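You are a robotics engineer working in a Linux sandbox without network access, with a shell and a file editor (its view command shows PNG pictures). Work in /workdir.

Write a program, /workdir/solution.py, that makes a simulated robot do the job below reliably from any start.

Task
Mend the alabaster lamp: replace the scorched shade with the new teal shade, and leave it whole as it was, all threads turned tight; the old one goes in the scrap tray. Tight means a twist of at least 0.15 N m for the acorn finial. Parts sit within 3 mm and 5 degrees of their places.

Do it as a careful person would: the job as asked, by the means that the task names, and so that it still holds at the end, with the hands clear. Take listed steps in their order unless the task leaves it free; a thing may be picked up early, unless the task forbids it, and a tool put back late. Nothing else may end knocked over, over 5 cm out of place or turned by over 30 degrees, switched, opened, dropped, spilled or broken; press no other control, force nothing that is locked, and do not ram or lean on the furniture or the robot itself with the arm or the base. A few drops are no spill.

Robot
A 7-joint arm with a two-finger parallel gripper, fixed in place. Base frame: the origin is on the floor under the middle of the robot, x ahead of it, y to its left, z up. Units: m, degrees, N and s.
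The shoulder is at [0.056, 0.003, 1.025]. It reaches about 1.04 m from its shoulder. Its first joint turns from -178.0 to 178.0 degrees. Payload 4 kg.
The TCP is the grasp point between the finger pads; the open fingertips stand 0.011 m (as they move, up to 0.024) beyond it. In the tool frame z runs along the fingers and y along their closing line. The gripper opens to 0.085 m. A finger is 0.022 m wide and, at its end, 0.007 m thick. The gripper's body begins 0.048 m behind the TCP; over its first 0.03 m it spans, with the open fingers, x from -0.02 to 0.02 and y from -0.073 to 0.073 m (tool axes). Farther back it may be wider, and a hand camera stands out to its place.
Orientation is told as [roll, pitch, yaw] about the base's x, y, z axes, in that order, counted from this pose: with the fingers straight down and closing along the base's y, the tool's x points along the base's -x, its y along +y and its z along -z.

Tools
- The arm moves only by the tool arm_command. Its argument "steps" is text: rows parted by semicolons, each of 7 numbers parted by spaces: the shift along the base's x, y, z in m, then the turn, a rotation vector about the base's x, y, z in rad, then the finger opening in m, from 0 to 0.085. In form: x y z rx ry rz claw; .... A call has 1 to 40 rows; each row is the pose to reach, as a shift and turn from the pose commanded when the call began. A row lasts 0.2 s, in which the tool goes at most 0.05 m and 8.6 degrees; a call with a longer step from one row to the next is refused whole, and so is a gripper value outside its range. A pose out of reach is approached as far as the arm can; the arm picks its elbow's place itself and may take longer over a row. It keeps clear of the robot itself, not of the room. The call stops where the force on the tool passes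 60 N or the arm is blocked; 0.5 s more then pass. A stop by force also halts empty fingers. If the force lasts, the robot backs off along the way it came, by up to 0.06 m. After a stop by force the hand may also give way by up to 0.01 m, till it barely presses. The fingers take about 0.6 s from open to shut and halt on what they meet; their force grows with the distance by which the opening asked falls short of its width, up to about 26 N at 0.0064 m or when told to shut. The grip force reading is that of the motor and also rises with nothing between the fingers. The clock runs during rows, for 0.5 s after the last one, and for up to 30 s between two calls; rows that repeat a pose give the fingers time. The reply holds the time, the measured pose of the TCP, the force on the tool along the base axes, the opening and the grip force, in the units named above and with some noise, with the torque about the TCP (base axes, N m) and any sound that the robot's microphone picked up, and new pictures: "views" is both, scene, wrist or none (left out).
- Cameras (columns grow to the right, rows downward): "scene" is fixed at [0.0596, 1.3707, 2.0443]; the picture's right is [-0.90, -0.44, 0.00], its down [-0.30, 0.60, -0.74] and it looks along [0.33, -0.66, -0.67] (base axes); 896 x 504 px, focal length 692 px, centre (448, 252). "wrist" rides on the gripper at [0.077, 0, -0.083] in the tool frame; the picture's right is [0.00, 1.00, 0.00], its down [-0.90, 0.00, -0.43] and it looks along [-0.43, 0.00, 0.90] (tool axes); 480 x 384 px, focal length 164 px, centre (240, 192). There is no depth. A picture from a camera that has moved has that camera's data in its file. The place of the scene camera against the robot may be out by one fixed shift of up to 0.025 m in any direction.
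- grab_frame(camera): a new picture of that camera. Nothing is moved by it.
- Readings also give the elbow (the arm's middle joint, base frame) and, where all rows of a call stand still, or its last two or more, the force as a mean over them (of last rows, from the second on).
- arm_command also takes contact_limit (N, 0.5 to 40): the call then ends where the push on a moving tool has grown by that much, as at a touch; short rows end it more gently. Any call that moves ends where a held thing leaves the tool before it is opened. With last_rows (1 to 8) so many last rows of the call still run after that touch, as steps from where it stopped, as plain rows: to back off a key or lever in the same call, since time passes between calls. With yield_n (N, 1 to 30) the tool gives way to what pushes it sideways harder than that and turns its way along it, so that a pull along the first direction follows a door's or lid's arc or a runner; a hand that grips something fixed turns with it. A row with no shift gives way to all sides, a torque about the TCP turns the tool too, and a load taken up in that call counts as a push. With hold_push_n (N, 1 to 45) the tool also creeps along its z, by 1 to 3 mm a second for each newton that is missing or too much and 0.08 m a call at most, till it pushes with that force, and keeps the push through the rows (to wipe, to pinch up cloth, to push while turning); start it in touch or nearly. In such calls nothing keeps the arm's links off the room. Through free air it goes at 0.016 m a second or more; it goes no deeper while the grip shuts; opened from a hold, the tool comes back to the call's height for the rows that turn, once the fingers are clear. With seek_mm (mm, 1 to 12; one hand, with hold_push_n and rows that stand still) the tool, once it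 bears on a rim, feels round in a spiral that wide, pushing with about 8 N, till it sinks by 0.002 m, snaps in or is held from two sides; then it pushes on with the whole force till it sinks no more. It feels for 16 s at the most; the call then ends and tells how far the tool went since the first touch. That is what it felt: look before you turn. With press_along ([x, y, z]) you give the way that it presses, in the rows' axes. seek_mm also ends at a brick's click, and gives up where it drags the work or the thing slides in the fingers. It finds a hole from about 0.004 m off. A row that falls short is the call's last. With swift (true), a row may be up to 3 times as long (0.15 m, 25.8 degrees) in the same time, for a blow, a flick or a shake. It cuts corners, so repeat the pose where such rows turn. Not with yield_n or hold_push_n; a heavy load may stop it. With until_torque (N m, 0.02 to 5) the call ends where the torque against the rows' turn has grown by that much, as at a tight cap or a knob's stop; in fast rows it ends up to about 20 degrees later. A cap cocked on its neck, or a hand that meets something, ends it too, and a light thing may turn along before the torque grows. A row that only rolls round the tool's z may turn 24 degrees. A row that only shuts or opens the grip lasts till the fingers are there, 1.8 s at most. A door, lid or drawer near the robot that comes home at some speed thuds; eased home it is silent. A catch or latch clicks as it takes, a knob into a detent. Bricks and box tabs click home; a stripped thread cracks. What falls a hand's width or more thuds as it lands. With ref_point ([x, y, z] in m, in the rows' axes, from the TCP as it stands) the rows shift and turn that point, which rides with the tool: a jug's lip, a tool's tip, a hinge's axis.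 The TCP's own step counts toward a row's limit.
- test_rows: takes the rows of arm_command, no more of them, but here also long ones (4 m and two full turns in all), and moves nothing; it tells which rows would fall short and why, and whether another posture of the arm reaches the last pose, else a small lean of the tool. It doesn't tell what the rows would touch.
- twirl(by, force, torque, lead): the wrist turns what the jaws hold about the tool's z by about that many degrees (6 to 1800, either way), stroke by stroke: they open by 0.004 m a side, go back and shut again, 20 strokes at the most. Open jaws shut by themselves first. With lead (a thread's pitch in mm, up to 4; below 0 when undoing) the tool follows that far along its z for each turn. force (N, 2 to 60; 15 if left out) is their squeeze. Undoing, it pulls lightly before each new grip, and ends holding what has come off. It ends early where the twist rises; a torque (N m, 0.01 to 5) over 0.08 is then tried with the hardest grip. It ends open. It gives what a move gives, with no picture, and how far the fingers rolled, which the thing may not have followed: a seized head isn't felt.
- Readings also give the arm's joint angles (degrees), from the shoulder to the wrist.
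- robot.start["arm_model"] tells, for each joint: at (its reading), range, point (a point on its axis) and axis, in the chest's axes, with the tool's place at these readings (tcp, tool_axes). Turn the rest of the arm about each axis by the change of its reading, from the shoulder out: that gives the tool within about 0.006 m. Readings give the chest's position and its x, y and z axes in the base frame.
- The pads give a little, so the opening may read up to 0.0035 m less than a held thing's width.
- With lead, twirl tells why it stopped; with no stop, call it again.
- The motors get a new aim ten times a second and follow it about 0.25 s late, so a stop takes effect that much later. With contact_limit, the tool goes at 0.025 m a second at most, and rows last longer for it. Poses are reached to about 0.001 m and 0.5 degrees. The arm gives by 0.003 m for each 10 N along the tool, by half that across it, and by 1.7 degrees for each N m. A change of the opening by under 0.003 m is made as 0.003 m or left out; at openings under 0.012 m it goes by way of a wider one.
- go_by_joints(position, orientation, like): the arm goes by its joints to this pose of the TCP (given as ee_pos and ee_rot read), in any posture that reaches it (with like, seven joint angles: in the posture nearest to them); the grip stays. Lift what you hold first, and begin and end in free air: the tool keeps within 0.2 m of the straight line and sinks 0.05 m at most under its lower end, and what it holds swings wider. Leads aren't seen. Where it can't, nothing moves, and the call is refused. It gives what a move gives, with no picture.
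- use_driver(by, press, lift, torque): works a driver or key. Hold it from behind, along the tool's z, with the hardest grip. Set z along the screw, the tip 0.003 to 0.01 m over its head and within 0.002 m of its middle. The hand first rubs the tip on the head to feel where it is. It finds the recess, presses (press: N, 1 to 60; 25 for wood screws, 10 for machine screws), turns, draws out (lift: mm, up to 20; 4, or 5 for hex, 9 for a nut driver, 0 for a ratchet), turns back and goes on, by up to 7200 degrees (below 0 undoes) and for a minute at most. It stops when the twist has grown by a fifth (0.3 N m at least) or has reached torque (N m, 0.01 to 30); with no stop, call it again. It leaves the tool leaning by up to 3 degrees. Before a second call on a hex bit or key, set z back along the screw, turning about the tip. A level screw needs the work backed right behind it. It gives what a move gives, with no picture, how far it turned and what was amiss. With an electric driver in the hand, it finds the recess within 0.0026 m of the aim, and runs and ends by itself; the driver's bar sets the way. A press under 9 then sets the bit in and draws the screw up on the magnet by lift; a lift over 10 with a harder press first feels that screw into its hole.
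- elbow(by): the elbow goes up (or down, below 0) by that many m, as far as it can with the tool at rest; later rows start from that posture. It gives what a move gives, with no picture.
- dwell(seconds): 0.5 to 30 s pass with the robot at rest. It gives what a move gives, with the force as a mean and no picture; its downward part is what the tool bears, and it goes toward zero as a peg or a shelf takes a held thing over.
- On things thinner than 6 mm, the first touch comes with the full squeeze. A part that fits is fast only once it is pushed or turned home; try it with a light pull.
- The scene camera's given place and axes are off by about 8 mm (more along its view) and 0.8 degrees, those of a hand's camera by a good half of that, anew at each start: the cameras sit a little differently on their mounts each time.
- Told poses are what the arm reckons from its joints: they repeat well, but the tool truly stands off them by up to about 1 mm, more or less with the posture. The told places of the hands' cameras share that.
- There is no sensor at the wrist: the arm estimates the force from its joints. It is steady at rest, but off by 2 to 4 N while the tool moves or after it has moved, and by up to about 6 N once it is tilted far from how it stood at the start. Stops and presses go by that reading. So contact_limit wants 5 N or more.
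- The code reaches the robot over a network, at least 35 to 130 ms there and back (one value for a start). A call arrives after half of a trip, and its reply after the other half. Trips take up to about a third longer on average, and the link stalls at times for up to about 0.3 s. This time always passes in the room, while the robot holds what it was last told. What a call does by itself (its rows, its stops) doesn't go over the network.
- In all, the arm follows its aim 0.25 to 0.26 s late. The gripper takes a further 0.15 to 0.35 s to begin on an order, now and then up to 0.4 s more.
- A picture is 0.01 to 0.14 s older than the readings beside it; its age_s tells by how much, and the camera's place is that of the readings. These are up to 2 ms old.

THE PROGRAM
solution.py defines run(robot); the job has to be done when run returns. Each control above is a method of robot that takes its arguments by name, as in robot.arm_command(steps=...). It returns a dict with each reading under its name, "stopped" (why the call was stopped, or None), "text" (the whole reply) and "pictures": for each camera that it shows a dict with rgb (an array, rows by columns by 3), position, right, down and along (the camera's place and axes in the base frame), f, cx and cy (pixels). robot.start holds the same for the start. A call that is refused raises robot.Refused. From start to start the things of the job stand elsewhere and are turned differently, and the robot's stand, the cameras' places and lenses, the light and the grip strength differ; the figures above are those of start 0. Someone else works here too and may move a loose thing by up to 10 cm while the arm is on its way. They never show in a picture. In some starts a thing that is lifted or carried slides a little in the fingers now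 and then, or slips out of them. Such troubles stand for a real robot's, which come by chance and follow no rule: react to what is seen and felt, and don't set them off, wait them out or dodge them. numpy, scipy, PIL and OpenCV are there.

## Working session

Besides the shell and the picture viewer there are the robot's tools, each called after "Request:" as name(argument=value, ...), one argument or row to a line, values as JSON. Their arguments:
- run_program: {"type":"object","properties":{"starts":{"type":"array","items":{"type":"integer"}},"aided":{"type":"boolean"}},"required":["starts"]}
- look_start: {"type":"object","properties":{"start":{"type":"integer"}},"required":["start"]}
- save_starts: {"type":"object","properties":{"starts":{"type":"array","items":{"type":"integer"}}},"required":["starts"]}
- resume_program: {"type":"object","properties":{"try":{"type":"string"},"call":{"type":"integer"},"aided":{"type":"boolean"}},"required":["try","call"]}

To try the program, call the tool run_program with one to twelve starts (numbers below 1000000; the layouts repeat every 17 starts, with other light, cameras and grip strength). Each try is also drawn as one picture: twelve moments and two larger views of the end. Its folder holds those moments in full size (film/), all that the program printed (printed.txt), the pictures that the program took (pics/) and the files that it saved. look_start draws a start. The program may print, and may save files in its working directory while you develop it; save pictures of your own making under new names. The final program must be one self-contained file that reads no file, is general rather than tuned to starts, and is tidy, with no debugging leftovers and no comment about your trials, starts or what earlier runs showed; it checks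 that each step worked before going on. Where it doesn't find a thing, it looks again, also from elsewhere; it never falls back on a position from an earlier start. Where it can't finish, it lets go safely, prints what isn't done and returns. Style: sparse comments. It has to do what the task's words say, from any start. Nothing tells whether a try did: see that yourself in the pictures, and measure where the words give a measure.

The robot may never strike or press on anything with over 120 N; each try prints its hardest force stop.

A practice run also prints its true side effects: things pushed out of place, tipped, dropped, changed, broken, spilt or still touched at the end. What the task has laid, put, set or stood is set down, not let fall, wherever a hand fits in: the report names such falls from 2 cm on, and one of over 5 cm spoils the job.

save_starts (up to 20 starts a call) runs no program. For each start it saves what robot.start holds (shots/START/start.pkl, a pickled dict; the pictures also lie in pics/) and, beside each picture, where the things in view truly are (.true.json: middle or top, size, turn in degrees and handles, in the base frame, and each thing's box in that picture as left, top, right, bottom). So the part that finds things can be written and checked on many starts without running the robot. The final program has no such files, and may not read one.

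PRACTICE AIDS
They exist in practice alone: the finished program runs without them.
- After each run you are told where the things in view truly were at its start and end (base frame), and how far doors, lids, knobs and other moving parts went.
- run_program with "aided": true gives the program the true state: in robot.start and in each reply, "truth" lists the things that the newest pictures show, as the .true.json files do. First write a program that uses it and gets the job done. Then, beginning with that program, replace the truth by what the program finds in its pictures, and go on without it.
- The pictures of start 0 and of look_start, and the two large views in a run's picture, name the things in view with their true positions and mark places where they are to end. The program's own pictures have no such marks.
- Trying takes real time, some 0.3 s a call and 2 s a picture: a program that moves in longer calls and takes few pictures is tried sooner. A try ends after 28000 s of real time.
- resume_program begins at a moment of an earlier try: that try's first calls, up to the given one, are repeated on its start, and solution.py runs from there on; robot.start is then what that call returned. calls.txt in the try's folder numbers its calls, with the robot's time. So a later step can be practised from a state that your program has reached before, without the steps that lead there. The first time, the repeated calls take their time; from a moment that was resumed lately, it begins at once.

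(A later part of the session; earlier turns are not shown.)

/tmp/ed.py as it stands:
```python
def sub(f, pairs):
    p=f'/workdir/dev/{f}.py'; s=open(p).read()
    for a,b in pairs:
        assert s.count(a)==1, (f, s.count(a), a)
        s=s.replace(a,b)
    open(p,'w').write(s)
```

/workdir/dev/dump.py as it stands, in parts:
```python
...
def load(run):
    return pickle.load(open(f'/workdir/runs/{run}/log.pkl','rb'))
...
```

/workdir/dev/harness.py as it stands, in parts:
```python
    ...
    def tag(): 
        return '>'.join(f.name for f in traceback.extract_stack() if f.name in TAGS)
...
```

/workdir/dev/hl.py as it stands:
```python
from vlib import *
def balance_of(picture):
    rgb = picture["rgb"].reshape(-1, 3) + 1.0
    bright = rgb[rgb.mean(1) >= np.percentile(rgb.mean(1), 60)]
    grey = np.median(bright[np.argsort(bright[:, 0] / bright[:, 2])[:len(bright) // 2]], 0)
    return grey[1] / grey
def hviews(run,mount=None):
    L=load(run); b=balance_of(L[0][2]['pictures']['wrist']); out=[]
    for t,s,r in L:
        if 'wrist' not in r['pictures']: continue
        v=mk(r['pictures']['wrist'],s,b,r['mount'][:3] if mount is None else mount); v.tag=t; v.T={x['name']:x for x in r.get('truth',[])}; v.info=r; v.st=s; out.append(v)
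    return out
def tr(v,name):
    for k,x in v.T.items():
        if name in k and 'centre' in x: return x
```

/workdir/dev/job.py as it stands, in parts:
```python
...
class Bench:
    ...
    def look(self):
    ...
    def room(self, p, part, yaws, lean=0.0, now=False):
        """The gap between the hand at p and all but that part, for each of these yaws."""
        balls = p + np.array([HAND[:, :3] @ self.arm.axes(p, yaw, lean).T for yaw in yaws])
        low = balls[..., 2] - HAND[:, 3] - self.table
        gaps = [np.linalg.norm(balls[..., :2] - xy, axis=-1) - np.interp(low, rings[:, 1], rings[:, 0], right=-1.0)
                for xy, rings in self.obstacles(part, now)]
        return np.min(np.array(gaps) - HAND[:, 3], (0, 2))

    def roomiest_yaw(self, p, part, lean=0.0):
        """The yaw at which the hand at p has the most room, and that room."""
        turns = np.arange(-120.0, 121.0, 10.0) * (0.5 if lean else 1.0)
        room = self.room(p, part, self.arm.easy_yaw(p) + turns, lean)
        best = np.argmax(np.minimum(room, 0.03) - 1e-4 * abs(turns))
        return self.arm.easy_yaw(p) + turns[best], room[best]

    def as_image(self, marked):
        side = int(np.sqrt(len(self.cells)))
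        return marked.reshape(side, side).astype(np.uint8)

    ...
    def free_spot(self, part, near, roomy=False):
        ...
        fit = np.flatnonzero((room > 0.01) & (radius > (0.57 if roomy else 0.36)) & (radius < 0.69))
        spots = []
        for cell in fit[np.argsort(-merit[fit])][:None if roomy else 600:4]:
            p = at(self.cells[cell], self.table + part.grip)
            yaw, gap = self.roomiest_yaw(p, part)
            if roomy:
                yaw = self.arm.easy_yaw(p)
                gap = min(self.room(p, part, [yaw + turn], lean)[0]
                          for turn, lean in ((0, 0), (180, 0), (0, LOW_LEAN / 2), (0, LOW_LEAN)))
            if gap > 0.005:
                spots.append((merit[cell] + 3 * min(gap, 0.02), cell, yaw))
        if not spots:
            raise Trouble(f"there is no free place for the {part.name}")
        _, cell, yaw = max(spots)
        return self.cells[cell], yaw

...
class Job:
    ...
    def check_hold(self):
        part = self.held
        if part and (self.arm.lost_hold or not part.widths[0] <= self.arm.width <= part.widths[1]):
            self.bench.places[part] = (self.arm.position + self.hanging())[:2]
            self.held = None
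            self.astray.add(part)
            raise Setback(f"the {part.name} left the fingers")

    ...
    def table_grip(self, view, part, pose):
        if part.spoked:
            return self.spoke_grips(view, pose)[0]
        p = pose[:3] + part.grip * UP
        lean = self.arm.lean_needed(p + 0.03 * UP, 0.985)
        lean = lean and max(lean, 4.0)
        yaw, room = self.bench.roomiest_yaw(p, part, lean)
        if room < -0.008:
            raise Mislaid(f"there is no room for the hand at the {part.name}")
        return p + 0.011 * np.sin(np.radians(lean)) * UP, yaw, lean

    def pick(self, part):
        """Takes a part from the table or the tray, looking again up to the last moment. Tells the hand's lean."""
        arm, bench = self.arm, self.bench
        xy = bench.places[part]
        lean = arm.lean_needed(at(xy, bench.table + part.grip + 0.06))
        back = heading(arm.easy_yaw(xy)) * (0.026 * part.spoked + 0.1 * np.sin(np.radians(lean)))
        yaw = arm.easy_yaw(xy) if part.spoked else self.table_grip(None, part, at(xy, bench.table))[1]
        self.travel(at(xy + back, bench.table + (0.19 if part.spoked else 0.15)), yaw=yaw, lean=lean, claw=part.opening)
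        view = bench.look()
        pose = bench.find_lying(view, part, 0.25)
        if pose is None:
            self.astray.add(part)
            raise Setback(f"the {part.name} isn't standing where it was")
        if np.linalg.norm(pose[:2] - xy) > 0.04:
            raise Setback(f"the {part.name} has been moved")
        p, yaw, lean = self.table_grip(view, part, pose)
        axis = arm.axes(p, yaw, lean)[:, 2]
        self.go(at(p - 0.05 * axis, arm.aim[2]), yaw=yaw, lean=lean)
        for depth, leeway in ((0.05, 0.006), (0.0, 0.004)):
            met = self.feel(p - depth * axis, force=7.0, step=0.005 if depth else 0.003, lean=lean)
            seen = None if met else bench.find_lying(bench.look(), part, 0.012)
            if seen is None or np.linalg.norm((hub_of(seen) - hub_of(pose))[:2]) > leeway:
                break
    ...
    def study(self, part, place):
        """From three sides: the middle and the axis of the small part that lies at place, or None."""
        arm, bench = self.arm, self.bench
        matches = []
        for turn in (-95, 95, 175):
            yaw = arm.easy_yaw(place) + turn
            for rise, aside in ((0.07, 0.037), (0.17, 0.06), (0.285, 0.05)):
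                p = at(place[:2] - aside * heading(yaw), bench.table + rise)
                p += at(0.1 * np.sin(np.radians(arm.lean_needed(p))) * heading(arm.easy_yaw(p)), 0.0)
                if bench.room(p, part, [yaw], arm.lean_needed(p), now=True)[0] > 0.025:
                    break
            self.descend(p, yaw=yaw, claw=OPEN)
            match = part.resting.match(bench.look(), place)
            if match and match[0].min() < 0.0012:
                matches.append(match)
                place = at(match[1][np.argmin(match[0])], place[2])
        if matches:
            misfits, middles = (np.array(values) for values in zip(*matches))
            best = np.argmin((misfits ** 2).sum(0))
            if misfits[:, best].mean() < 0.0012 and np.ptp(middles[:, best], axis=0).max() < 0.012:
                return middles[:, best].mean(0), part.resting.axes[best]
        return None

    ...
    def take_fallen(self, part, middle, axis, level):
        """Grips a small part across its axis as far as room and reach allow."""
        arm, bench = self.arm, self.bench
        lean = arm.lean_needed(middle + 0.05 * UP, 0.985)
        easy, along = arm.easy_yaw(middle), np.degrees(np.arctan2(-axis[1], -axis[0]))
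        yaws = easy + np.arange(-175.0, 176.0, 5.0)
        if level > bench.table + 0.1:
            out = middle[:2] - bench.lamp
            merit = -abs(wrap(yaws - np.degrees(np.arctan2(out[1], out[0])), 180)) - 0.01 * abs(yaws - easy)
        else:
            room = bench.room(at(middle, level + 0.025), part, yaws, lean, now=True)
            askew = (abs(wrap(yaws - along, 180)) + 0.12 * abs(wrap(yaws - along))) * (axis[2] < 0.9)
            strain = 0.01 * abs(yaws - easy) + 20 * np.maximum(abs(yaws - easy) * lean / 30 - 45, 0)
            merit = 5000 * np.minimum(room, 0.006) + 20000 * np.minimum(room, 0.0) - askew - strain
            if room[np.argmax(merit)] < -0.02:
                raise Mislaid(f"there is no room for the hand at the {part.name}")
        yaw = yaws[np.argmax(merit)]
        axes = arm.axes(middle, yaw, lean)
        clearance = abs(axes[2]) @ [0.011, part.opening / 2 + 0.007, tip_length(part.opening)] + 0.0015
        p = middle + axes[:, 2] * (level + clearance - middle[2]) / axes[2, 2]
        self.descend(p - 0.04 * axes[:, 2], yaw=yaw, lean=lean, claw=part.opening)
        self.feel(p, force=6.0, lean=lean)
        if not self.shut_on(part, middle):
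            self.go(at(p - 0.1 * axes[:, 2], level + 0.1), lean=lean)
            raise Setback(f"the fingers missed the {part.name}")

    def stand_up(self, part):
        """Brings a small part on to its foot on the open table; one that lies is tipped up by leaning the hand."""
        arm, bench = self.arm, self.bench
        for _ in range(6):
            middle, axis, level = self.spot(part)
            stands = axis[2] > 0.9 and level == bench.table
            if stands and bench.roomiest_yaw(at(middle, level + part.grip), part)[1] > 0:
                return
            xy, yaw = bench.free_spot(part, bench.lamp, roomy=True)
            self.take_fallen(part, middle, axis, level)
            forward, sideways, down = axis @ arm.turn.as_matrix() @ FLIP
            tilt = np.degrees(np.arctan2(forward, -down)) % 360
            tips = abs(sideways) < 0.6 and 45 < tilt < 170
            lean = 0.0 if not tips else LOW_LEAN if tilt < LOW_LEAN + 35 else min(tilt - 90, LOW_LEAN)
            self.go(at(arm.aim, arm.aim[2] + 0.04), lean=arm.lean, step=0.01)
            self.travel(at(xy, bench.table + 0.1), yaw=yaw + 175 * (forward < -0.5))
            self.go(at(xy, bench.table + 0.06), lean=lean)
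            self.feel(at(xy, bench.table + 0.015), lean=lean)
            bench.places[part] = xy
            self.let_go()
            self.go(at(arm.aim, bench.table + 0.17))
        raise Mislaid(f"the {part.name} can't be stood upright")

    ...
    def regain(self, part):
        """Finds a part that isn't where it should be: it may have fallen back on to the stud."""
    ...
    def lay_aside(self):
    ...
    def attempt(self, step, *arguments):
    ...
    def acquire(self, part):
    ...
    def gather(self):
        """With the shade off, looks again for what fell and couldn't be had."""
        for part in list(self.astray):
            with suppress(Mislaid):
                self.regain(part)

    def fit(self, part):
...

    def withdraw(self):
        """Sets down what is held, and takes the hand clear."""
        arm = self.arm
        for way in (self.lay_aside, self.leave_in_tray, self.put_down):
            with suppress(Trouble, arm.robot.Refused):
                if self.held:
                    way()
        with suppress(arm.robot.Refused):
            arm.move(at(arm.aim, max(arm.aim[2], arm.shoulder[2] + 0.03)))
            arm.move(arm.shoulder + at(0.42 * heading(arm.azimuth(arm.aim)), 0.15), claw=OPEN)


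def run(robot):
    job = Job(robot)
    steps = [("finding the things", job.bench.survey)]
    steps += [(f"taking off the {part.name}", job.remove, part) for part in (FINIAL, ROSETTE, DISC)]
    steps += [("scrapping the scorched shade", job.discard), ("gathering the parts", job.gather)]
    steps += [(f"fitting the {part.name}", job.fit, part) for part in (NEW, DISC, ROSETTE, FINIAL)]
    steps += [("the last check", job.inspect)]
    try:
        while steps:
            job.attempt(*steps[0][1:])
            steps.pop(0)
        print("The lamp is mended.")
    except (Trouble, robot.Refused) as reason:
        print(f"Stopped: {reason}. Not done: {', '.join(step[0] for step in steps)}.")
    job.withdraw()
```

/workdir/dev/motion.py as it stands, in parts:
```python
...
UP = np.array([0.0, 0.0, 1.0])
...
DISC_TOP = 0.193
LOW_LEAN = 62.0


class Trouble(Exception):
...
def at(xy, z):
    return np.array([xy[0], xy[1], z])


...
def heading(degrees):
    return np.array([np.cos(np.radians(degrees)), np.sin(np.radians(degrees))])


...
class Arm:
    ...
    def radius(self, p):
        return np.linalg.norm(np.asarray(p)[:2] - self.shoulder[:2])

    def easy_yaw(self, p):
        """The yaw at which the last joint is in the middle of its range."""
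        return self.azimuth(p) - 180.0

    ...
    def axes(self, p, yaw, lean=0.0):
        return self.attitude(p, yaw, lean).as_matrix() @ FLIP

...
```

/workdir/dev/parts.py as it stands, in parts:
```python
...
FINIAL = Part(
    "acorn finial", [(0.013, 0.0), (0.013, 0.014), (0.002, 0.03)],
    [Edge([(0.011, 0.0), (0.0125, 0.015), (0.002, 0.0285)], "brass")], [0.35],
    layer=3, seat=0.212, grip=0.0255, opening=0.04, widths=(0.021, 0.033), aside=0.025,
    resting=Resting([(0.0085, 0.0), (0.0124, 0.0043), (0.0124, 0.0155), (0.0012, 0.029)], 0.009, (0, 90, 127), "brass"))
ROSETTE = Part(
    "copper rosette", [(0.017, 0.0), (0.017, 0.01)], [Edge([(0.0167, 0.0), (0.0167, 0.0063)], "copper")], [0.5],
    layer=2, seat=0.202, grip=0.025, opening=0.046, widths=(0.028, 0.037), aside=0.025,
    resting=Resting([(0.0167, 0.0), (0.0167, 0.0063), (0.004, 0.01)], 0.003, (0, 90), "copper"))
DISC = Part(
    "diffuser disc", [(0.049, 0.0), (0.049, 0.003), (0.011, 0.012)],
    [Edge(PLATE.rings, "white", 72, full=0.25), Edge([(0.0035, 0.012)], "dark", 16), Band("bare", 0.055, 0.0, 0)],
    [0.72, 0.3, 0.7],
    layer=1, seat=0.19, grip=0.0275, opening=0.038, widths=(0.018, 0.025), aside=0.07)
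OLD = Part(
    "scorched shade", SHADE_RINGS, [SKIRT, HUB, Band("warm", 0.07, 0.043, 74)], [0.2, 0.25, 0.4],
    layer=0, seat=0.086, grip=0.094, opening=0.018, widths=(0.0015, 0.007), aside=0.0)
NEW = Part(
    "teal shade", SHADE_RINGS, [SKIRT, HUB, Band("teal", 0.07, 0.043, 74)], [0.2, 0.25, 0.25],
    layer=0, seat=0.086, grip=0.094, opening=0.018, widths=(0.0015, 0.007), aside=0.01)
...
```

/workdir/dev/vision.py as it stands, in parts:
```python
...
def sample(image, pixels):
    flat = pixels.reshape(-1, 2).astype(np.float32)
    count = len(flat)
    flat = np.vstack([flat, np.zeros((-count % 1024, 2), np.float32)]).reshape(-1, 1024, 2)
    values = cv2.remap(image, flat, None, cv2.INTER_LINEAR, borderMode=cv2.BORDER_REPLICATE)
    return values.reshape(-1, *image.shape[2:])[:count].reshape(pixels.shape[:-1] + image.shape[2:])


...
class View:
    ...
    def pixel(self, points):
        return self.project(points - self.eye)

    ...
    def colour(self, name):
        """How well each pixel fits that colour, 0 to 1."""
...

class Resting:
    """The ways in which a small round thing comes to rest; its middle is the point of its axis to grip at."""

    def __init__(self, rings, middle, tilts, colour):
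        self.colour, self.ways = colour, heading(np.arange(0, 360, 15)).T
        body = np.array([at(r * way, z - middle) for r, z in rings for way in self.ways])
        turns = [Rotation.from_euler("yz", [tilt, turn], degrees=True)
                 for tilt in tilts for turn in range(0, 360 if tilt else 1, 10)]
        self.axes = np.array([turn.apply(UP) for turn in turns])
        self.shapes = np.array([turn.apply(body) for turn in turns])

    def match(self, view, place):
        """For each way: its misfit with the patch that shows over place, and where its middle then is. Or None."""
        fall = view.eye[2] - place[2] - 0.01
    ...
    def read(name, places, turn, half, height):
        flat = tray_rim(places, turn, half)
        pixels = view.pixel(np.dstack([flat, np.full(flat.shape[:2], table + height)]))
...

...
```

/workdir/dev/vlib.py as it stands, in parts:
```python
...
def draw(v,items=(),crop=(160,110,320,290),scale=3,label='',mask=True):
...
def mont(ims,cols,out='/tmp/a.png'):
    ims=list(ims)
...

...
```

```bash
cd /workdir/runs; python3 - <<'E'
import cv2,numpy as np
ims=[]
for s,k in ((1,2),(8,1),(12,1),(15,1),(15,2),(28,1)):
    im=cv2.imread(f'033_start{s}/drop{k}.png'); im=im[100:420,200:680].copy(); cv2.putText(im,f'{s}/{k}',(5,20),0,0.7,(0,0,255),2); ims.append(im)
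cv2.imwrite('/tmp/a.png',np.vstack([np.hstack(ims[:3]),np.hstack(ims[3:])]))
E
grep -n "rshadO" 033_start28/trace.txt | tail -32 | cut -c1-150; grep "find_lying" 033_start28/trace.txt | tail -12
```

```text
106:381 rshadO:fetch>pick>feel  [0.5479, -0.0759, 0.8853] [-0.1, -0.2, 129.4] w0.0184 F[0.2, 0.3, 2.3]   
109:384 rshadO:fetch>pick>feel  [0.5516, -0.0736, 0.8604] [-0.6, 0.0, 129.4] w0.0184 F[0.6, 0.7, 0.4] stopped in row 13: the force on the tool changed
110:386 rshadO:fetch>pick  [0.5517, -0.0721, 0.9342] [0.0, 0.1, 129.4] w0.0184 F[0.4, -0.5, -0.5]   
111:388 rshadO:scrapped  [0.5041, -0.2445, 1.0093] [-0.1, -0.1, 151.2] w0.0184 F[0.7, 2.0, 0.3]   
114:391 rshadO:fetch>pick  [0.541, -0.0814, 0.9303] [0.0, 0.1, 170.3] w0.0184 F[0.5, 1.5, 1.1]   
117:394 rshadO:fetch>pick  [0.5471, -0.0783, 0.93] [-0.2, 0.0, 129.8] w0.0184 F[0.6, 0.1, 0.4]   
118:397 rshadO:fetch>pick>feel  [0.5473, -0.0785, 0.8973] [-0.2, 0.0, 130.0] w0.0184 F[0.0, -0.3, 1.1] stopped in row 10: the force on the tool change
119:398 rshadO:fetch>pick  [0.5466, -0.0793, 0.9184] [-0.2, 0.1, 129.9] w0.0184 F[0.9, 1.3, -0.6]   
120:400 rshadO:scrapped  [0.5032, -0.2446, 1.0095] [-0.2, -0.2, 151.2] w0.0184 F[-0.5, 0.6, 0.3]   
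123:403 rshadO:fetch>pick  [0.5415, -0.0922, 0.929] [0.2, 0.0, 169.0] w0.0184 F[0.7, 0.7, 1.3]   
126:407 rshadO:fetch>pick  [0.5488, -0.077, 0.9299] [0.0, 0.1, 129.7] w0.0184 F[-0.4, 0.2, 0.7]   
127:410 rshadO:fetch>pick>feel  [0.548, -0.0769, 0.8833] [0.0, 0.0, 129.9] w0.0184 F[2.3, 0.4, 0.8]   
130:412 rshadO:fetch>pick>feel  [0.5504, -0.0745, 0.8607] [-0.2, 0.1, 129.9] w0.0184 F[0.6, 0.6, 3.1] stopped in row 11: the force on the tool changed
131:414 rshadO:fetch>pick  [0.5506, -0.0727, 0.9335] [-0.1, 0.1, 129.9] w0.0184 F[0.4, -0.6, -0.9]   
132:416 rshadO:scrapped  [0.5037, -0.2451, 1.0094] [-0.1, -0.2, 151.1] w0.0184 F[1.8, -0.1, 3.9]   
135:419 rshadO:fetch>pick  [0.5387, -0.0815, 0.9302] [0.0, 0.0, 170.2] w0.0184 F[1.7, 2.5, 1.9]   
138:422 rshadO:fetch>pick  [0.5491, -0.0788, 0.9295] [-0.1, 0.0, 130.3] w0.0184 F[1.4, -0.7, 0.2]   
139:425 rshadO:fetch>pick>feel  [0.5491, -0.079, 0.8881] [-0.1, 0.0, 130.3] w0.0184 F[0.5, 0.7, 0.7]   
142:426 rshadO:fetch>pick  [0.5484, -0.0792, 0.928] [-0.2, 0.1, 130.4] w0.0184 F[0.3, 0.9, 2.2]   
143:428 rshadO:scrapped  [0.5035, -0.2443, 1.0103] [-0.2, -0.1, 151.1] w0.0184 F[0.6, 0.2, 0.5]   
146:431 rshadO:fetch>pick  [0.5412, -0.0856, 0.9297] [0.1, -0.1, 169.8] w0.0184 F[1.1, -0.1, 0.1]   
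149:435 rshadO:fetch>pick  [0.5471, -0.0782, 0.9301] [0.0, 0.0, 131.5] w0.0184 F[0.6, 0.8, 1.3]   
150:438 rshadO:fetch>pick>feel  [0.5469, -0.0787, 0.8853] [0.0, 0.0, 131.5] w0.0184 F[0.9, 0.4, 1.2]   
153:441 rshadO:fetch>pick>feel  [0.5489, -0.0753, 0.8605] [-0.5, 0.1, 131.6] w0.0184 F[-0.9, 0.9, 0.7] stopped in row 12: the force on the tool change
154:442 rshadO:fetch>pick  [0.5485, -0.0726, 0.9326] [0.0, 0.1, 131.1] w0.0184 F[-1.0, 1.8, 0.5]   
155:444 rshadO:scrapped  [0.5035, -0.2445, 1.0103] [-0.2, -0.1, 151.3] w0.0184 F[-0.6, -0.3, 1.1]   
158:447 rshadO:fetch>pick  [0.538, -0.0856, 0.9302] [0.1, 0.0, 169.8] w0.0184 F[1.1, 2.2, -0.6]   
161:451 rshadO:fetch>pick  [0.546, -0.0792, 0.9302] [-0.1, 0.1, 132.4] w0.0184 F[1.4, 0.0, -0.9]   
162:453 rshadO:fetch>pick>feel  [0.5464, -0.0798, 0.8851] [0.0, 0.0, 132.5] w0.0184 F[1.3, 0.2, 1.1]   
165:454 rshadO:fetch>pick  [0.5461, -0.0798, 0.9257] [-0.1, 0.1, 132.5] w0.0184 F[0.9, 1.5, -0.1]   
166:456 rshadO:withdraw  [0.5463, -0.0798, 1.0546] [-0.1, 0.2, 132.5] w0.0184 F[1.9, 0.8, -0.6]   
167:457 rshadO:withdraw  [0.4741, -0.0675, 1.1747] [-0.1, 0.2, 132.5] w0.0853 F[-0.1, 0.7, 0.7]   
    find_lying: scorched shade None
    find_lying: scorched shade [568.8, -94.1, 739.7] tilt [ 1.7 -2.4] err[-5.2, -14.1] tilt22
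    find_lying: scorched shade [564.6, -85.9, 749.8] tilt [4.3 1.8] err[-8.4, -4.9] tilt22
    find_lying: scorched shade None
    find_lying: scorched shade [565.3, -96.9, 743.5] tilt [1.3 0.2] err[-7.7, -16.9] tilt22
    find_lying: scorched shade [567.2, -90.0, 749.6] tilt [1.7 0.2] err[-5.8, -10.0] tilt22
    find_lying: scorched shade None
    find_lying: scorched shade [564.5, -94.3, 741.0] tilt [ 2.3 -0.4] err[-8.5, -14.3] tilt22
    find_lying: scorched shade [563.3, -90.3, 748.3] tilt [1.4 1.4] err[-7.7, -10.3] tilt22
    find_lying: scorched shade None
    find_lying: scorched shade [564.2, -99.7, 741.9] tilt [-0.5 -0.2] err[-6.8, -19.7] tilt22
    find_lying: scorched shade [564.2, -90.2, 748.3] tilt [1.1 0.3] err[-5.8, -10.2] tilt22
```

View /tmp/a.png

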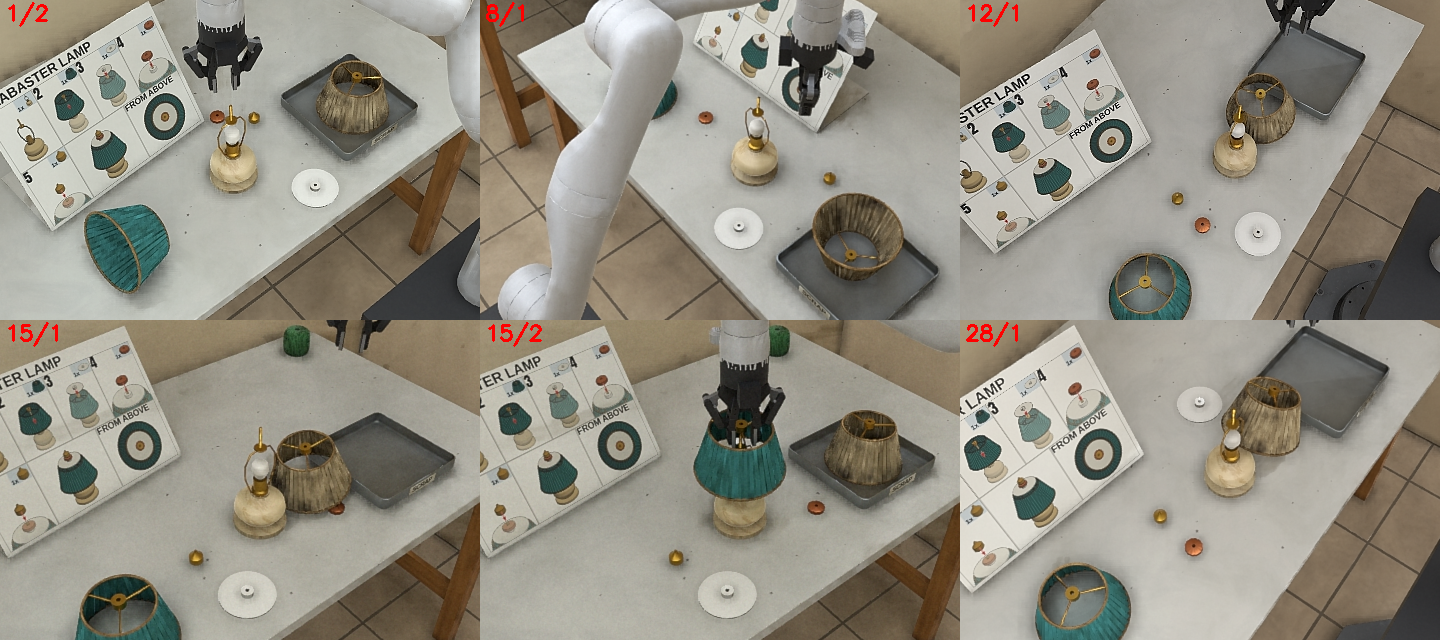

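```bash
cd /workdir/runs; for r in $(ls | cut -c1-3 | sort -u | tail -22); do n=$(ls -d ${r}_* | wc -l); e=$(ls ${r}_*/exp.txt 2>/dev/null | wc -l); echo "$r n=$n inj=$e :" $(cat ${r}_*/printed.txt 2>/dev/null | grep -o "the [a-z ]* left the fingers\|slipped[a-z ]*" | sed 's/the //; s/ left the fingers//' | sort | uniq -c | tr '\n' ' '); done
```

```text
012 n=4 inj=0 :
013 n=4 inj=0 :
014 n=3 inj=0 :
015 n=3 inj=0 :
016 n=2 inj=0 : 1 acorn finial
017 n=6 inj=0 :
018 n=10 inj=0 :
019 n=1 inj=1 :
020 n=4 inj=4 :
021 n=1 inj=1 :
022 n=10 inj=10 :
023 n=8 inj=0 : 1 acorn finial 4 copper rosette
024 n=2 inj=2 :
025 n=3 inj=3 :
026 n=6 inj=0 : 1 diffuser disc
027 n=4 inj=4 : 2 acorn finial
028 n=4 inj=4 :
029 n=4 inj=4 : 2 acorn finial 1 copper rosette
030 n=11 inj=0 : 3 acorn finial 2 copper rosette 1 diffuser disc
031 n=10 inj=0 : 2 copper rosette 3 diffuser disc 1 teal shade
032 n=10 inj=10 : 10 diffuser disc 12 scorched shade 4 teal shade
033 n=6 inj=6 : 6 scorched shade 4 teal shade
```

```bash
cd /workdir/runs; for r in 018 023 026 030 031; do for d in ${r}_*; do t=$(grep -v "mended" $d/printed.txt | sed 's/Trying again: the //; s/ left the fingers./:slip/; s/ has been moved./:moved/; s/ isn.t where it was./:notthere/; s/ isn.t standing where it was./:notstanding/' | tr '\n' ';' | cut -c1-200); [ -n "$t" ] && echo "$d $t"; done; done; grep "free_spot\|find_lying: diff" 033_start4/trace.txt | cut -c1-140
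```

```text
018_start11 teal shade doesn't show in the fingers.;
018_start13 acorn finial sits askew in the fingers.;acorn finial sits askew in the fingers.;acorn finial sits askew in the fingers.;acorn finial sits askew in the fingers.;
018_start2 acorn finial sits askew in the fingers.;acorn finial sits askew in the fingers.;acorn finial sits askew in the fingers.;acorn finial sits askew in the fingers.;acorn finial sits askew in the fingers.;
018_start3 teal shade doesn't show in the fingers.;teal shade doesn't show in the fingers.;teal shade doesn't show in the fingers.;teal shade doesn't show in the fingers.;teal shade doesn't show in the fingers.;
018_start5 teal shade doesn't show in the fingers.;teal shade doesn't show in the fingers.;teal shade doesn't show in the fingers.;teal shade doesn't show in the fingers.;teal shade doesn't show in the fingers.;
018_start7 finial didn't come off.;acorn finial sits askew in the fingers.;acorn finial sits askew in the fingers.;acorn finial sits askew in the fingers.;acorn finial sits askew in the fingers.;
018_start8 diffuser disc:notthere;diffuser disc:moved;Stopped: the acorn finial doesn't go on to the stud. Not done: fitting the acorn finial.;
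023_start0 copper rosette:slip;teal shade has shifted in the fingers.;copper rosette:slip;
023_start10 acorn finial:notthere;acorn finial:moved;Stopped: the lamp's top is not to be seen. Not done: fitting the acorn finial.;
023_start15 copper rosette:slip;arm was stopped on its way.;arm was stopped on its way.;arm was stopped on its way.;arm was stopped on its way.;copper rosette:moved;arm was stopped on its way.;Stopped: the arm wa
023_start2 acorn finial has shifted in the fingers.;
023_start5 copper rosette has shifted in the fingers.;copper rosette has shifted in the fingers.;copper rosette:slip;acorn finial has shifted in the fingers.;Stopped: the lamp's top is not to be seen. Not done: 
023_start7 Stopped: the lamp's top is not to be seen. Not done: fitting the acorn finial.;
023_start8 copper rosette has shifted in the fingers.;acorn finial doesn't go on to the stud.;acorn finial has shifted in the fingers.;acorn finial has shifted in the fingers.;Stopped: the lamp's top is not to b
023_start9 acorn finial:slip;arm was stopped on its way.;arm was stopped on its way.;arm was stopped on its way.;arm was stopped on its way.;arm was stopped on its way.;arm was stopped on its way.;Stopped: the a
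026_start15 diffuser disc:slip;
026_start5 diffuser disc:notthere;diffuser disc:moved;
026_start7 diffuser disc:notthere;diffuser disc:moved;
030_start19 copper rosette:slip;teal shade doesn't go on to the stud as it is held.;diffuser disc:slip;Stopped: the lamp's top is not to be seen. Not done: fitting the diffuser disc, fitting the copper rosette, f
030_start20 Stopped: there is no free place for the teal shade. Not done: fitting the teal shade, fitting the diffuser disc, fitting the copper rosette, fitting the acorn finial, the last check.;
030_start23 copper rosette:slip;
030_start30 teal shade:notthere;
030_start33 acorn finial:slip;acorn finial:slip;acorn finial:slip;
031_start19 teal shade:slip;teal shade:notthere;teal shade:moved;diffuser disc:slip;Stopped: the diffuser disc is not to be seen standing on the table. Not done: fitting the diffuser disc, fitting the copper rose
031_start22 diffuser disc:slip;Stopped: there is no room for the hand at the diffuser disc. Not done: fitting the diffuser disc, fitting the copper rosette, fitting the acorn finial, the last check.;
031_start23 copper rosette:slip;copper rosette:notthere;
031_start26 teal shade doesn't go on to the stud as it is held.;teal shade doesn't go on to the stud as it is held.;
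031_start32 diffuser disc:slip;
031_start33 copper rosette:slip;
    free_spot: acorn finial [-80.4, -140.7] yaw -284
    free_spot: copper rosette [39.2, -141.5] yaw -235
    free_spot: diffuser disc [-140.5, -81.8] yaw -286
    find_lying: diffuser disc [530.2, 120.9, 740.6] tilt [0. 0.] err[1.2, 0.9] tilt0
    free_spot: teal shade [-81.6, 228.0] yaw -141
    find_lying: diffuser disc [529.9, 121.2, 740.6] tilt [0. 0.] err[0.9, 1.2] tilt0
    find_lying: diffuser disc [530.1, 121.1, 740.6] tilt [0. 0.] err[1.1, 1.1] tilt0
    find_lying: diffuser disc None
    find_lying: diffuser disc [561.6, 176.9, 740.6] tilt [0. 0.] err[-0.4, 0.9] tilt0
```

```bash
cd /workdir/runs; cat 0[12][0-9]_*/exp.txt 2>/dev/null | grep -i "rosette" | cut -c1-130 | head -60; echo; for d in 023_start0 023_start15 023_start5 030_start19 030_start23 031_start23 031_start33; do echo $d; grep "study: copper" $d/trace.txt | cut -c1-150; grep -m3 "left the tool" $d/trace.txt | cut -c1-110; done
```

```text
copper rosette low7 ran 0.005 from lamp 0.159 z 0.005 tilt 0
copper rosette axis ran 0.0 from lamp 0.0 z 0.207 tilt 0
copper rosette off3 ran 0.151 from lamp 0.175 z 0.016 tilt 90
copper rosette off3 ran 0.01 from lamp 0.039 z 0.193 tilt 10
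copper rosette off7 ran 0.064 from lamp 0.13 z 0.005 tilt 0
copper rosette axis ran 0.0 from lamp 0.0 z 0.207 tilt 0
copper rosette off3 ran 0.165 from lamp 0.194 z 0.016 tilt 90
copper rosette low7 ran 0.003 from lamp 0.16 z 0.005 tilt 0
rosette disc ([0.656, 0.212, 0.934], 10) from lamp 0.038 -> ([0.5, -0.339, 0.745], 0) ok 78 s
rosette far [] from lamp [] -> [] ok 24 s
rosette tray ([0.532, -0.038, 0.749], 0) from lamp 0.252 -> ([0.532, -0.038, 0.749], 0) there is no room for the hand at the coppe
rosette disc ([0.608, 0.055, 0.934], 9) from lamp 0.037 -> ([0.489, 0.239, 0.745], 0) ok 70 s
rosette open ([0.584, -0.115, 0.745], 180) from lamp 0.167 -> ([0.584, -0.115, 0.745], 180) row 1 steps farther than a row can; no
rosette open ([0.596, -0.112, 0.745], 180) from lamp 0.164 -> ([0.596, -0.112, 0.745], 180) row 1 steps farther than a row can; no
rosette disc ([0.652, 0.213, 0.959], 38) from lamp 0.036 -> ([0.652, 0.213, 0.959], 38) the copper rosette is not to be seen 47 s
rosette open ([0.623, -0.11, 0.756], 90) from lamp 0.17 -> ([0.623, -0.11, 0.756], 90) row 1 steps farther than a row can; nothing
rosette far ([0.903, 0.067, 0.756], 90) from lamp 0.344 -> ([0.414, 0.545, 0.756], 90) row 1 steps farther than a row can; nothing
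rosette far ([0.893, 0.125, 0.756], 90) from lamp 0.282 -> ([0.521, -0.37, 0.745], 0) ok 260 s
rosette open ([0.635, 0.012, 0.756], 90) from lamp 0.187 -> ([0.519, -0.349, 0.745], 180) ok 252 s

023_start0
326 rrose:lay_aside>set_down>feel  [0.4601, 0.1798, 0.8156] [-0.2, -0.2, -36.0] w0.0 F[0.2, 0.2, 0.9] stopped 
617 frose:put_on>lay_aside>set_down  [0.509, 0.3162, 0.9197] [0.1, -0.2, -84.9] w0.0 F[-0.3, -1.1, 0.5] stoppe
023_start15
294 rrose:take_off  [0.72, 0.0507, 1.0135] [0.0, 0.0, -175.6] w0.0097 F[-1.9, -0.2, -2.2] stopped in row 1: th
304 rrose:fetch>pick  [0.7211, 0.0512, 0.9716] [0.1, -1.3, -175.5] w0.0476 F[-1.8, -0.8, 0.4] stopped in row 4
023_start5
538 frose:put_on>over_lamp  [0.5586, 0.2071, 0.878] [0.2, 0.4, -117.5] w0.0092 F[-0.6, -0.2, 1.0] stopped in r
030_start19
299 rrose:lay_aside>set_down  [0.577, 0.0978, 1.014] [0.0, 0.0, 110.4] w0.0 F[0.6, 0.3, 0.2] stopped in row 14
532 fdisc:fetch  [0.5193, 0.0311, 0.798] [-0.1, 0.0, 154.1] w0.0 F[0.6, 0.0, 0.7] stopped in row 4: the held t
030_start23
294 rrose:take_off>comes_up>feel  [0.5696, 0.0533, 0.9926] [0.2, -0.2, -174.2] w0.0 F[-1.0, 0.6, 1.0] stopped 
031_start23
    study: copper rosette at [671.2, -82.0, 740.0] [670.5, -78.0, 743.0] axis [0. 0. 1.] truth [0.67, -0.08, 0.745] 0
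    study: copper rosette at [696.4, -144.2, 740.0] [695.6, -142.5, 743.0] axis [0. 0. 1.] truth [0.696, -0.144, 0.745] 0
557 frose:put_on>over_lamp  [0.6701, -0.0792, 0.801] [-0.2, 0.1, 112.6] w0.0 F[0.6, 2.8, 1.8] stopped in row 1
031_start33
    study: copper rosette at [672.1, 187.1, 740.2] [671.7, 185.4, 743.2] axis [0. 0. 1.] truth [0.672, 0.186, 0.745] 0
472 frose:put_on>over_lamp  [0.6697, 0.1902, 0.8652] [-0.1, 0.1, -162.6] w0.0 F[0.6, -1.2, 0.0] stopped in row
```

```bash
cd /workdir/runs; cat 032_*/exp.txt | grep disc | cut -c1-100; grep -l "180" 02*/exp.txt; cd ../dev; cat dump.py | head -20; python3 - <<'E'
import sys,glob,os; sys.path.insert(0,'/workdir/dev')
from dump import load
import pickle
for d in sorted(glob.glob('/workdir/runs/02[0-9]_*')):
    if not os.path.exists(d+'/log.pkl'): continue
    L=pickle.load(open(d+'/log.pkl','rb')); out=[]
    for i,(t,s,r) in enumerate(L):
        for x in r.get('truth',[]):
            if 'rosette' in x['name'] and 'centre' in x and x.get('tilt',0)>150 and 'wrist' in r['pictures']: out.append((i,t.split('>')[-1],round(s['ee_pos'][2],2)))
    if out: print(os.path.basename(d),out)
E
```

```text
diffuser disc let fall at r0.177 z0.129 -> r0.173 z0.006 tilt 0 moved 0.01
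diffuser disc let fall at r0.219 z0.090 -> r0.220 z0.006 tilt 0 moved 0.00
diffuser disc let fall at r0.027 z0.228 -> r0.176 z0.006 tilt 180 moved 0.17
diffuser disc let fall at r0.198 z0.150 -> r0.199 z0.006 tilt 0 moved 0.00
diffuser disc let fall at r0.179 z0.056 -> r0.178 z0.006 tilt 0 moved 0.00
diffuser disc let fall at r0.168 z0.130 -> r0.170 z0.006 tilt 0 moved 0.00
diffuser disc let fall at r0.049 z0.228 -> r0.106 z0.006 tilt 0 moved 0.10
diffuser disc let fall at r0.196 z0.090 -> r0.197 z0.006 tilt 0 moved 0.00
diffuser disc let fall at r0.163 z0.037 -> r0.164 z0.006 tilt 0 moved 0.00
diffuser disc let fall at r0.172 z0.101 -> r0.162 z0.006 tilt 0 moved 0.01
027_start12/exp.txt
027_start5/exp.txt
029_start0/exp.txt
import pickle,sys,cv2,numpy as np
def load(run):
    return pickle.load(open(f'/workdir/runs/{run}/log.pkl','rb'))
if __name__=='__main__':
    out=sys.argv[1]; crop=sys.argv[2]; scale=float(sys.argv[3]); cols=int(sys.argv[4]); ims=[]
    for spec in sys.argv[5:]:
        run,tags=spec.split(':'); L=load(run)
        for t in tags.split(','):
            for tag,st,r in L:
                if tag==t and 'wrist' in r['pictures']:
                    im=r['pictures']['wrist']['rgb'][:,:,::-1]
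                    if crop!='-':
                        l,tp,rr,b=map(int,crop.split(',')); im=im[tp:b,l:rr]
                    im=cv2.resize(im,None,fx=scale,fy=scale,interpolation=cv2.INTER_CUBIC)
                    cv2.putText(im,run[-7:]+' '+tag,(3,14),0,0.5,(0,0,255),1); ims.append(im)
    while len(ims)%cols: ims.append(np.zeros_like(ims[0]))
    cv2.imwrite(out,np.vstack([np.hstack(ims[i:i+cols]) for i in range(0,len(ims),cols)]))
027_start0 [(89, 'pick', 0.89), (90, 'pick', 0.82), (91, 'pick', 0.77)]
027_start12 [(68, ':', 0.83), (70, ':', 0.83)]
027_start5 [(59, ':', 0.83), (61, ':', 0.83)]
029_start0 [(112, 'spot', 1.03), (113, 'study', 0.81), (114, 'study', 0.81), (115, 'study', 0.81), (116, ':', 0.81)]
```

```bash
cd /workdir/dev; cat > t35.py <<'E'
from hl import *
ims=[]
for run,idx in (('029_start0',(113,114,115,116)),('027_start0',(89,90,91)),('027_start12',(68,)),('031_start23',None),('031_start33',None)):
    V=hviews(run); L=load(run)
    W=[i for i,(t,s,r) in enumerate(L) if 'wrist' in r['pictures']]
    for i,v in zip(W,V):
        if (idx and i in idx) or (not idx and v.tag.endswith('study')):
            t=tr(v,'rosette')
            if not t: continue
            c=np.round(v.pixel(np.array(t['centre']))).astype(int)
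            ims.append(draw(v,crop=(c[0]-35,c[1]-35,c[0]+35,c[1]+35),scale=4,label=f"{run[-7:]} {i} t{t['tilt']}",mask=False))
mont(ims[:15],5)
E
python3 t35.py
```

```text
(no output)
```

View /tmp/a.png

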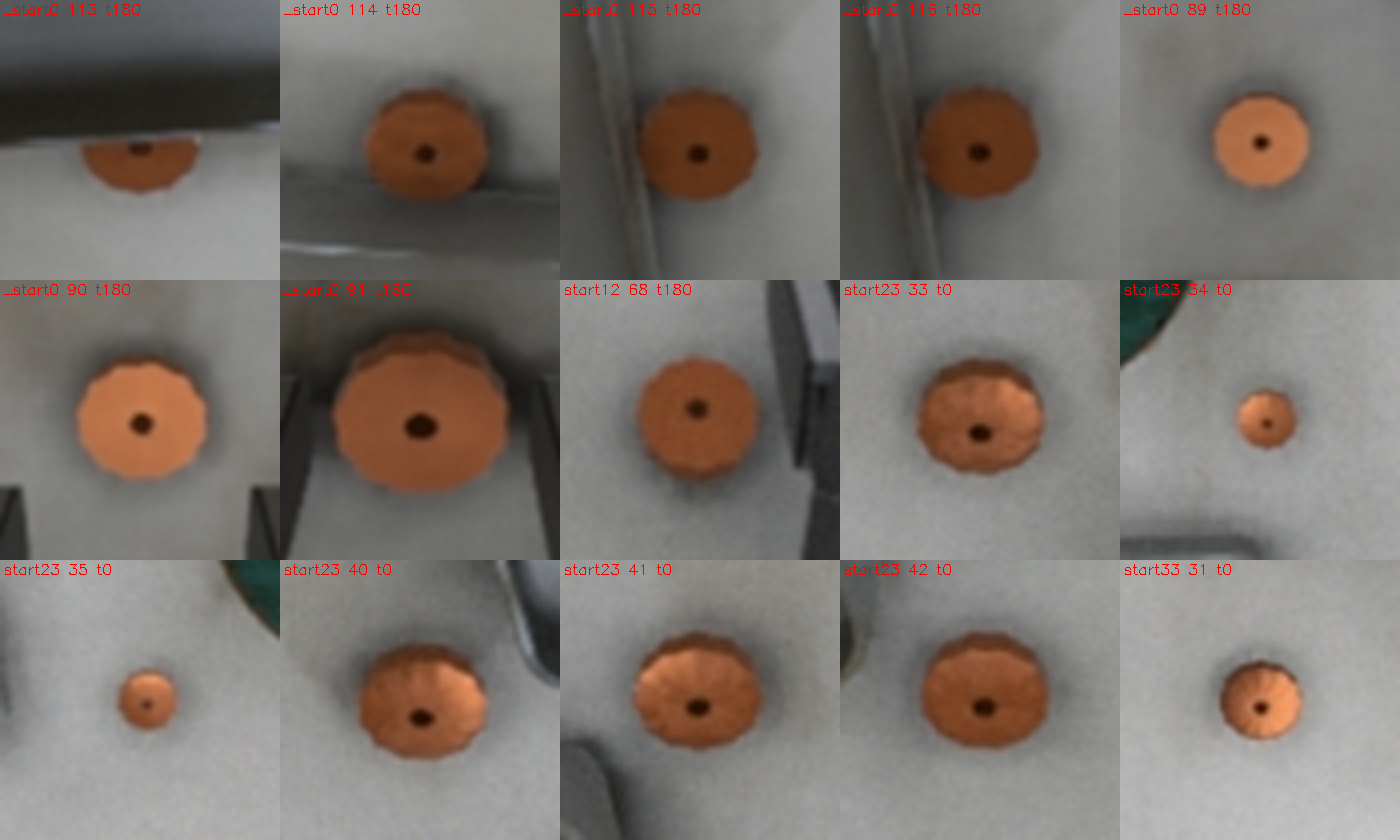

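```bash
cd /workdir/dev; cat > t36.py <<'E'
from hl import *
import glob,os
def relief(v,mid):
    ring=np.array([at(r*heading(t),0.0) for r in (0.008,0.011) for t in range(0,360,15)])
    px=v.pixel(at(mid,mid[2]+0.004)+ring)
    if sample(v.clear,px).min()<0.5: return None
    x=sample(v.colour('light'),px)
    return np.subtract(*np.percentile(x,[85,15]))
res={0:[],180:[]}
for d in sorted(glob.glob('/workdir/runs/0[23][0-9]_*')):
    run=os.path.basename(d)
    if int(run[:3])<26 or not os.path.exists(d+'/log.pkl'): continue
    try: V=hviews(run)
    except Exception as e: continue
    o={0:[],180:[]}
    for v in V:
        t=tr(v,'rosette')
        if not t or t['centre'][2]>0.76 or np.linalg.norm(v.eye-t['centre'])>0.26: continue
        k=0 if t['tilt']<3 else 180 if t['tilt']>177 else None
        if k is None or not any(x in v.tag for x in ('study','pick','lay_aside')) and v.tag!=':': continue
        m=ROSETTE.resting.match(v,at(t['centre'],0.74))
        if not m or m[0][0]>0.0012: continue
        r=relief(v,at(m[1][0],0.745))
        if r is not None: o[k].append(round(float(r),2))
    if o[180]: print(run,'FLIP',o[180])
    if o[0]: res[0].append((max(o[0]),min(o[0]),run))
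print(sorted(res[0])[:12]); print(sorted(x[1] for x in res[0])[:20],len(res[0]))
E
python3 t36.py
```

```text
027_start0 FLIP [0.06, 0.06, 0.05]
027_start5 FLIP [0.03, 0.05]
029_start0 FLIP [0.21, 0.1, 0.08]
[(0.28, 0.11, '030_start29'), (0.29, 0.28, '033_start1'), (0.29, 0.29, '032_start1'), (0.3, 0.28, '027_start0'), (0.37, 0.18, '026_start7'), (0.37, 0.2, '030_start33'), (0.38, 0.09, '029_start0'), (0.38, 0.12, '030_start23'), (0.4, 0.17, '030_start30'), (0.4, 0.19, '031_start32'), (0.4, 0.4, '032_start25'), (0.4, 0.4, '032_start4')]
[0.09, 0.11, 0.11, 0.12, 0.12, 0.13, 0.15, 0.17, 0.18, 0.18, 0.19, 0.19, 0.2, 0.21, 0.21, 0.22, 0.23, 0.26, 0.28, 0.28] 45
```

```bash
cd /workdir/dev; mkdir -p v3; cp motion.py vision.py parts.py job.py v3/; python3 - <<'E'
exec(open('/tmp/ed.py').read())
sub('motion',[("LOW_LEAN = 62.0\n","LOW_LEAN = 62.0\nUNDERHAND = (177.0, 45.0)\n")])
sub('vision',[('''    """The ways in which a small round thing comes to rest; its middle is the point of its axis to grip at."""

    def __init__(self, rings, middle, tilts, colour):
        self.colour, self.ways = colour, heading(np.arange(0, 360, 15)).T
''','''    """The ways in which a small round thing comes to rest.

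    Its middle is the point of its axis to grip at. From a tilt of less than steady it falls on to its foot."""

    def __init__(self, rings, middle, tilts, steady, colour):
        self.colour, self.steady, self.ways = colour, steady, heading(np.arange(0, 360, 15)).T
'''),
('''class Resting:''','''def relief(view, middle):
    """How much the brightness varies round the middle of a small face: little if it is flat."""
    ring = [at(radius * heading(turn), 0.0) for radius in (0.008, 0.011) for turn in range(0, 360, 15)]
    return np.subtract(*np.percentile(sample(view.colour("light"), view.pixel(middle + ring)), [85, 15]))


class Resting:''')])
sub('parts',[('''    resting=Resting([(0.0085, 0.0), (0.0124, 0.0043), (0.0124, 0.0155), (0.0012, 0.029)], 0.009, (0, 90, 127), "brass"))''',
'''    resting=Resting([(0.0085, 0.0), (0.0124, 0.0043), (0.0124, 0.0155), (0.0012, 0.029)],
                    middle=0.009, tilts=(0, 90, 127), steady=35, colour="brass"))'''),
('''    resting=Resting([(0.0167, 0.0), (0.0167, 0.0063), (0.004, 0.01)], 0.003, (0, 90), "copper"))''',
'''    resting=Resting([(0.0167, 0.0), (0.0167, 0.0063), (0.004, 0.01)],
                    middle=0.003, tilts=(0, 90), steady=77, colour="copper"))''')])
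sub('job',[
("def roomiest_yaw(self, p, part, lean=0.0):","def roomiest_yaw(self, p, part, lean=0.0, now=False):"),
("room = self.room(p, part, self.arm.easy_yaw(p) + turns, lean)","room = self.room(p, part, self.arm.easy_yaw(p) + turns, lean, now)"),
("yaw, room = self.bench.roomiest_yaw(p, part, lean)","yaw, room = self.bench.roomiest_yaw(p, part, lean, now=True)"),
("for turn, lean in ((0, 0), (180, 0), (0, LOW_LEAN / 2), (0, LOW_LEAN)))","for turn, lean in ((0, 0), (180, 0), (0, LOW_LEAN / 2), (0, LOW_LEAN), UNDERHAND))"),
('''    def as_image(self, marked):''','''    def is_hemmed_in(self, part):
        """Whether the part lies where the hand can't get at it once the shades are in their places."""
        return self.roomiest_yaw(at(self.places[part], self.table + part.grip), part)[1] < 0

    def as_image(self, marked):'''),
("        matches = []\n","        matches, reliefs = [], []\n"),
('''            match = part.resting.match(bench.look(), place)
            if match and match[0].min() < 0.0012:
                matches.append(match)
                place = at(match[1][np.argmin(match[0])], place[2])
''','''            view = bench.look()
            match = part.resting.match(view, place)
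            if match and match[0].min() < 0.0012:
                place = at(match[1][np.argmin(match[0])], place[2])
                matches.append(match)
                reliefs.append(relief(view, place + 0.009 * UP))
'''),
('''                return middles[:, best].mean(0), part.resting.axes[best]
''','''                overturned = part is ROSETTE and best == 0 and np.median(reliefs) < 0.11
                return middles[:, best].mean(0), -UP if overturned else part.resting.axes[best]
'''),
('''        """Grips a small part across its axis as far as room and reach allow."""''',
 '''        """Grips a small part across its axis as far as room and reach allow; one that is upside down, aslant."""'''),
('''        if level > bench.table + 0.1:
            out = middle[:2] - bench.lamp
''','''        if axis[2] < -0.9 and level == bench.table and 0.5 < arm.radius(middle) < 0.8 and bench.room(
                at(middle, level + 0.025), part, [easy + UNDERHAND[0]], UNDERHAND[1], now=True)[0] > 0:
            yaws, lean, merit = [easy + UNDERHAND[0]], UNDERHAND[1], [1.0]
        elif level > bench.table + 0.1:
            out = middle[:2] - bench.lamp
'''),
("* (axis[2] < 0.9)","* (abs(axis[2]) < 0.9)"),
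('''        p = middle + axes[:, 2] * (level + clearance - middle[2]) / axes[2, 2]
''','''        depth = min((middle[2] - level - clearance) / axes[2, 2], 0.023 - 0.011 * np.tan(np.radians(lean)))
        p = at(middle - depth * axes[:, 2], level + clearance)
'''),
('''            stands = axis[2] > 0.9 and level == bench.table
            if stands and bench.roomiest_yaw(at(middle, level + part.grip), part)[1] > 0:
                return
''','''            if axis[2] > 0.9 and level == bench.table and not bench.is_hemmed_in(part):
                return
'''),
("LOW_LEAN if tilt < LOW_LEAN + 35 else min(tilt - 90, LOW_LEAN)","LOW_LEAN if tilt < LOW_LEAN + part.resting.steady else min(tilt - 90, LOW_LEAN)"),
('''        """With the shade off, looks again for what fell and couldn't be had."""
        for part in list(self.astray):
            with suppress(Mislaid):
                self.regain(part)
''','''        """With the shade off, looks again for what fell, and brings out what the new shade would cover."""
        for part in (DISC, ROSETTE, FINIAL):
            with suppress(Mislaid):
                if part in self.astray:
                    self.regain(part)
                if part not in self.bench.places or self.bench.is_hemmed_in(part):
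                    self.acquire(part)
                    self.lay_aside()
'''),
('''    def withdraw(self):''','''    def plan(self):
        """The steps from the lamp as it stands to the mended one."""
        steps = [(f"taking off the {part.name}", self.remove, part) for part in self.bench.stack[::-1] if part is not OLD]
        steps += [("scrapping the scorched shade", self.discard), ("gathering the parts", self.gather)]
        steps += [(f"fitting the {part.name}", self.fit, part) for part in (NEW, DISC, ROSETTE, FINIAL)]
        return steps + [("the last check", self.inspect)]

    def withdraw(self):'''),
('''    steps = [("finding the things", job.bench.survey)]
    steps += [(f"taking off the {part.name}", job.remove, part) for part in (FINIAL, ROSETTE, DISC)]
    steps += [("scrapping the scorched shade", job.discard), ("gathering the parts", job.gather)]
    steps += [(f"fitting the {part.name}", job.fit, part) for part in (NEW, DISC, ROSETTE, FINIAL)]
    steps += [("the last check", job.inspect)]
    try:
        while steps:
            job.attempt(*steps[0][1:])
            steps.pop(0)
''','''    steps = [("finding the things", job.bench.survey)] + job.plan()
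    fresh_starts = 1
    try:
        while steps:
            try:
                job.attempt(*steps[0][1:])
                steps.pop(0)
            except Mislaid as reason:
                if not fresh_starts or NEW not in job.bench.stack or FINIAL in job.bench.stack:
                    raise
                print(f"Taking the shade off again: {reason}.")
                steps, fresh_starts = job.plan(), fresh_starts - 1
'''),
])
E
awk 'length>120{print FILENAME": "FNR": "length}' motion.py vision.py parts.py job.py; cat expG.py | head -60
```

```text
job.py: 840: 122


def run(robot):
    job = Job(robot); bench, arm = job.bench, job.arm
    bench.survey()
    log = open('exp.txt', 'w')
    rng = np.random.default_rng(int(abs(bench.mount[0]) * 1e7))
    def T(part):
        t = [x for x in robot.grab_frame(camera='wrist')['truth'] + robot.grab_frame(camera='scene')['truth'] if part.name in x['name'] and 'centre' in x]
        return t and (t[0]['centre'], t[0]['tilt'])
    for part, kinds in ((FINIAL, ['open', 'near', 'tray', 'far', 'disc']), (ROSETTE, ['open', 'tray', 'disc', 'far'])):
        for kind in rng.permutation(kinds)[:4 if part is FINIAL else 2]:
            job.attempt(job.acquire, part)
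            az = arm.azimuth(bench.lamp)
            lean, z, turn = (55, 0.04, rng.uniform(-25, 25)) if part is FINIAL else (72, 0.04, 0)
            if kind == 'open': xy = arm.shoulder[:2] + heading(az - 17) * 0.56
            if kind == 'near': xy = bench.lamp + 0.135 * heading(az - 110)
            if kind == 'tray': xy, z = bench.tray[0] + rng.uniform(-0.04, 0.04, 2), z + 0.01
            if kind == 'far': xy = arm.shoulder[:2] + heading(az - 12) * rng.uniform(0.76, 0.86)
            if kind == 'disc': xy, z, lean = bench.lamp + 0.036 * heading(az + rng.choice([180, 0])), 0.193 + part.grip + 0.002, 0
            job.travel(at(xy, bench.table + max(z, 0.14) + 0.02), yaw=arm.easy_yaw(xy) + turn)
            job.feel(at(xy, bench.table + z), lean=lean, step=0.005, force=8)
            job.let_go(); job.go(at(arm.aim, bench.table + 0.29))
            bench.places[part] = xy + rng.uniform(-0.05, 0.05, 2); job.astray.add(part)
            robot.dwell(seconds=5)
            t0, before = arm.state['time'], T(part)
            try:
                job.attempt(job.regain, part); said = 'ok'
            except (Trouble, robot.Refused) as e:
                said = str(e)
            after = T(part)
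            print(part.name[-7:], kind, before, 'from lamp', before and round(np.linalg.norm(before[0][:2] - bench.lamp), 3), '->', after, said, round(arm.state['time'] - t0), 's', file=log, flush=True)
            if said != 'ok': break
    job.withdraw()
```

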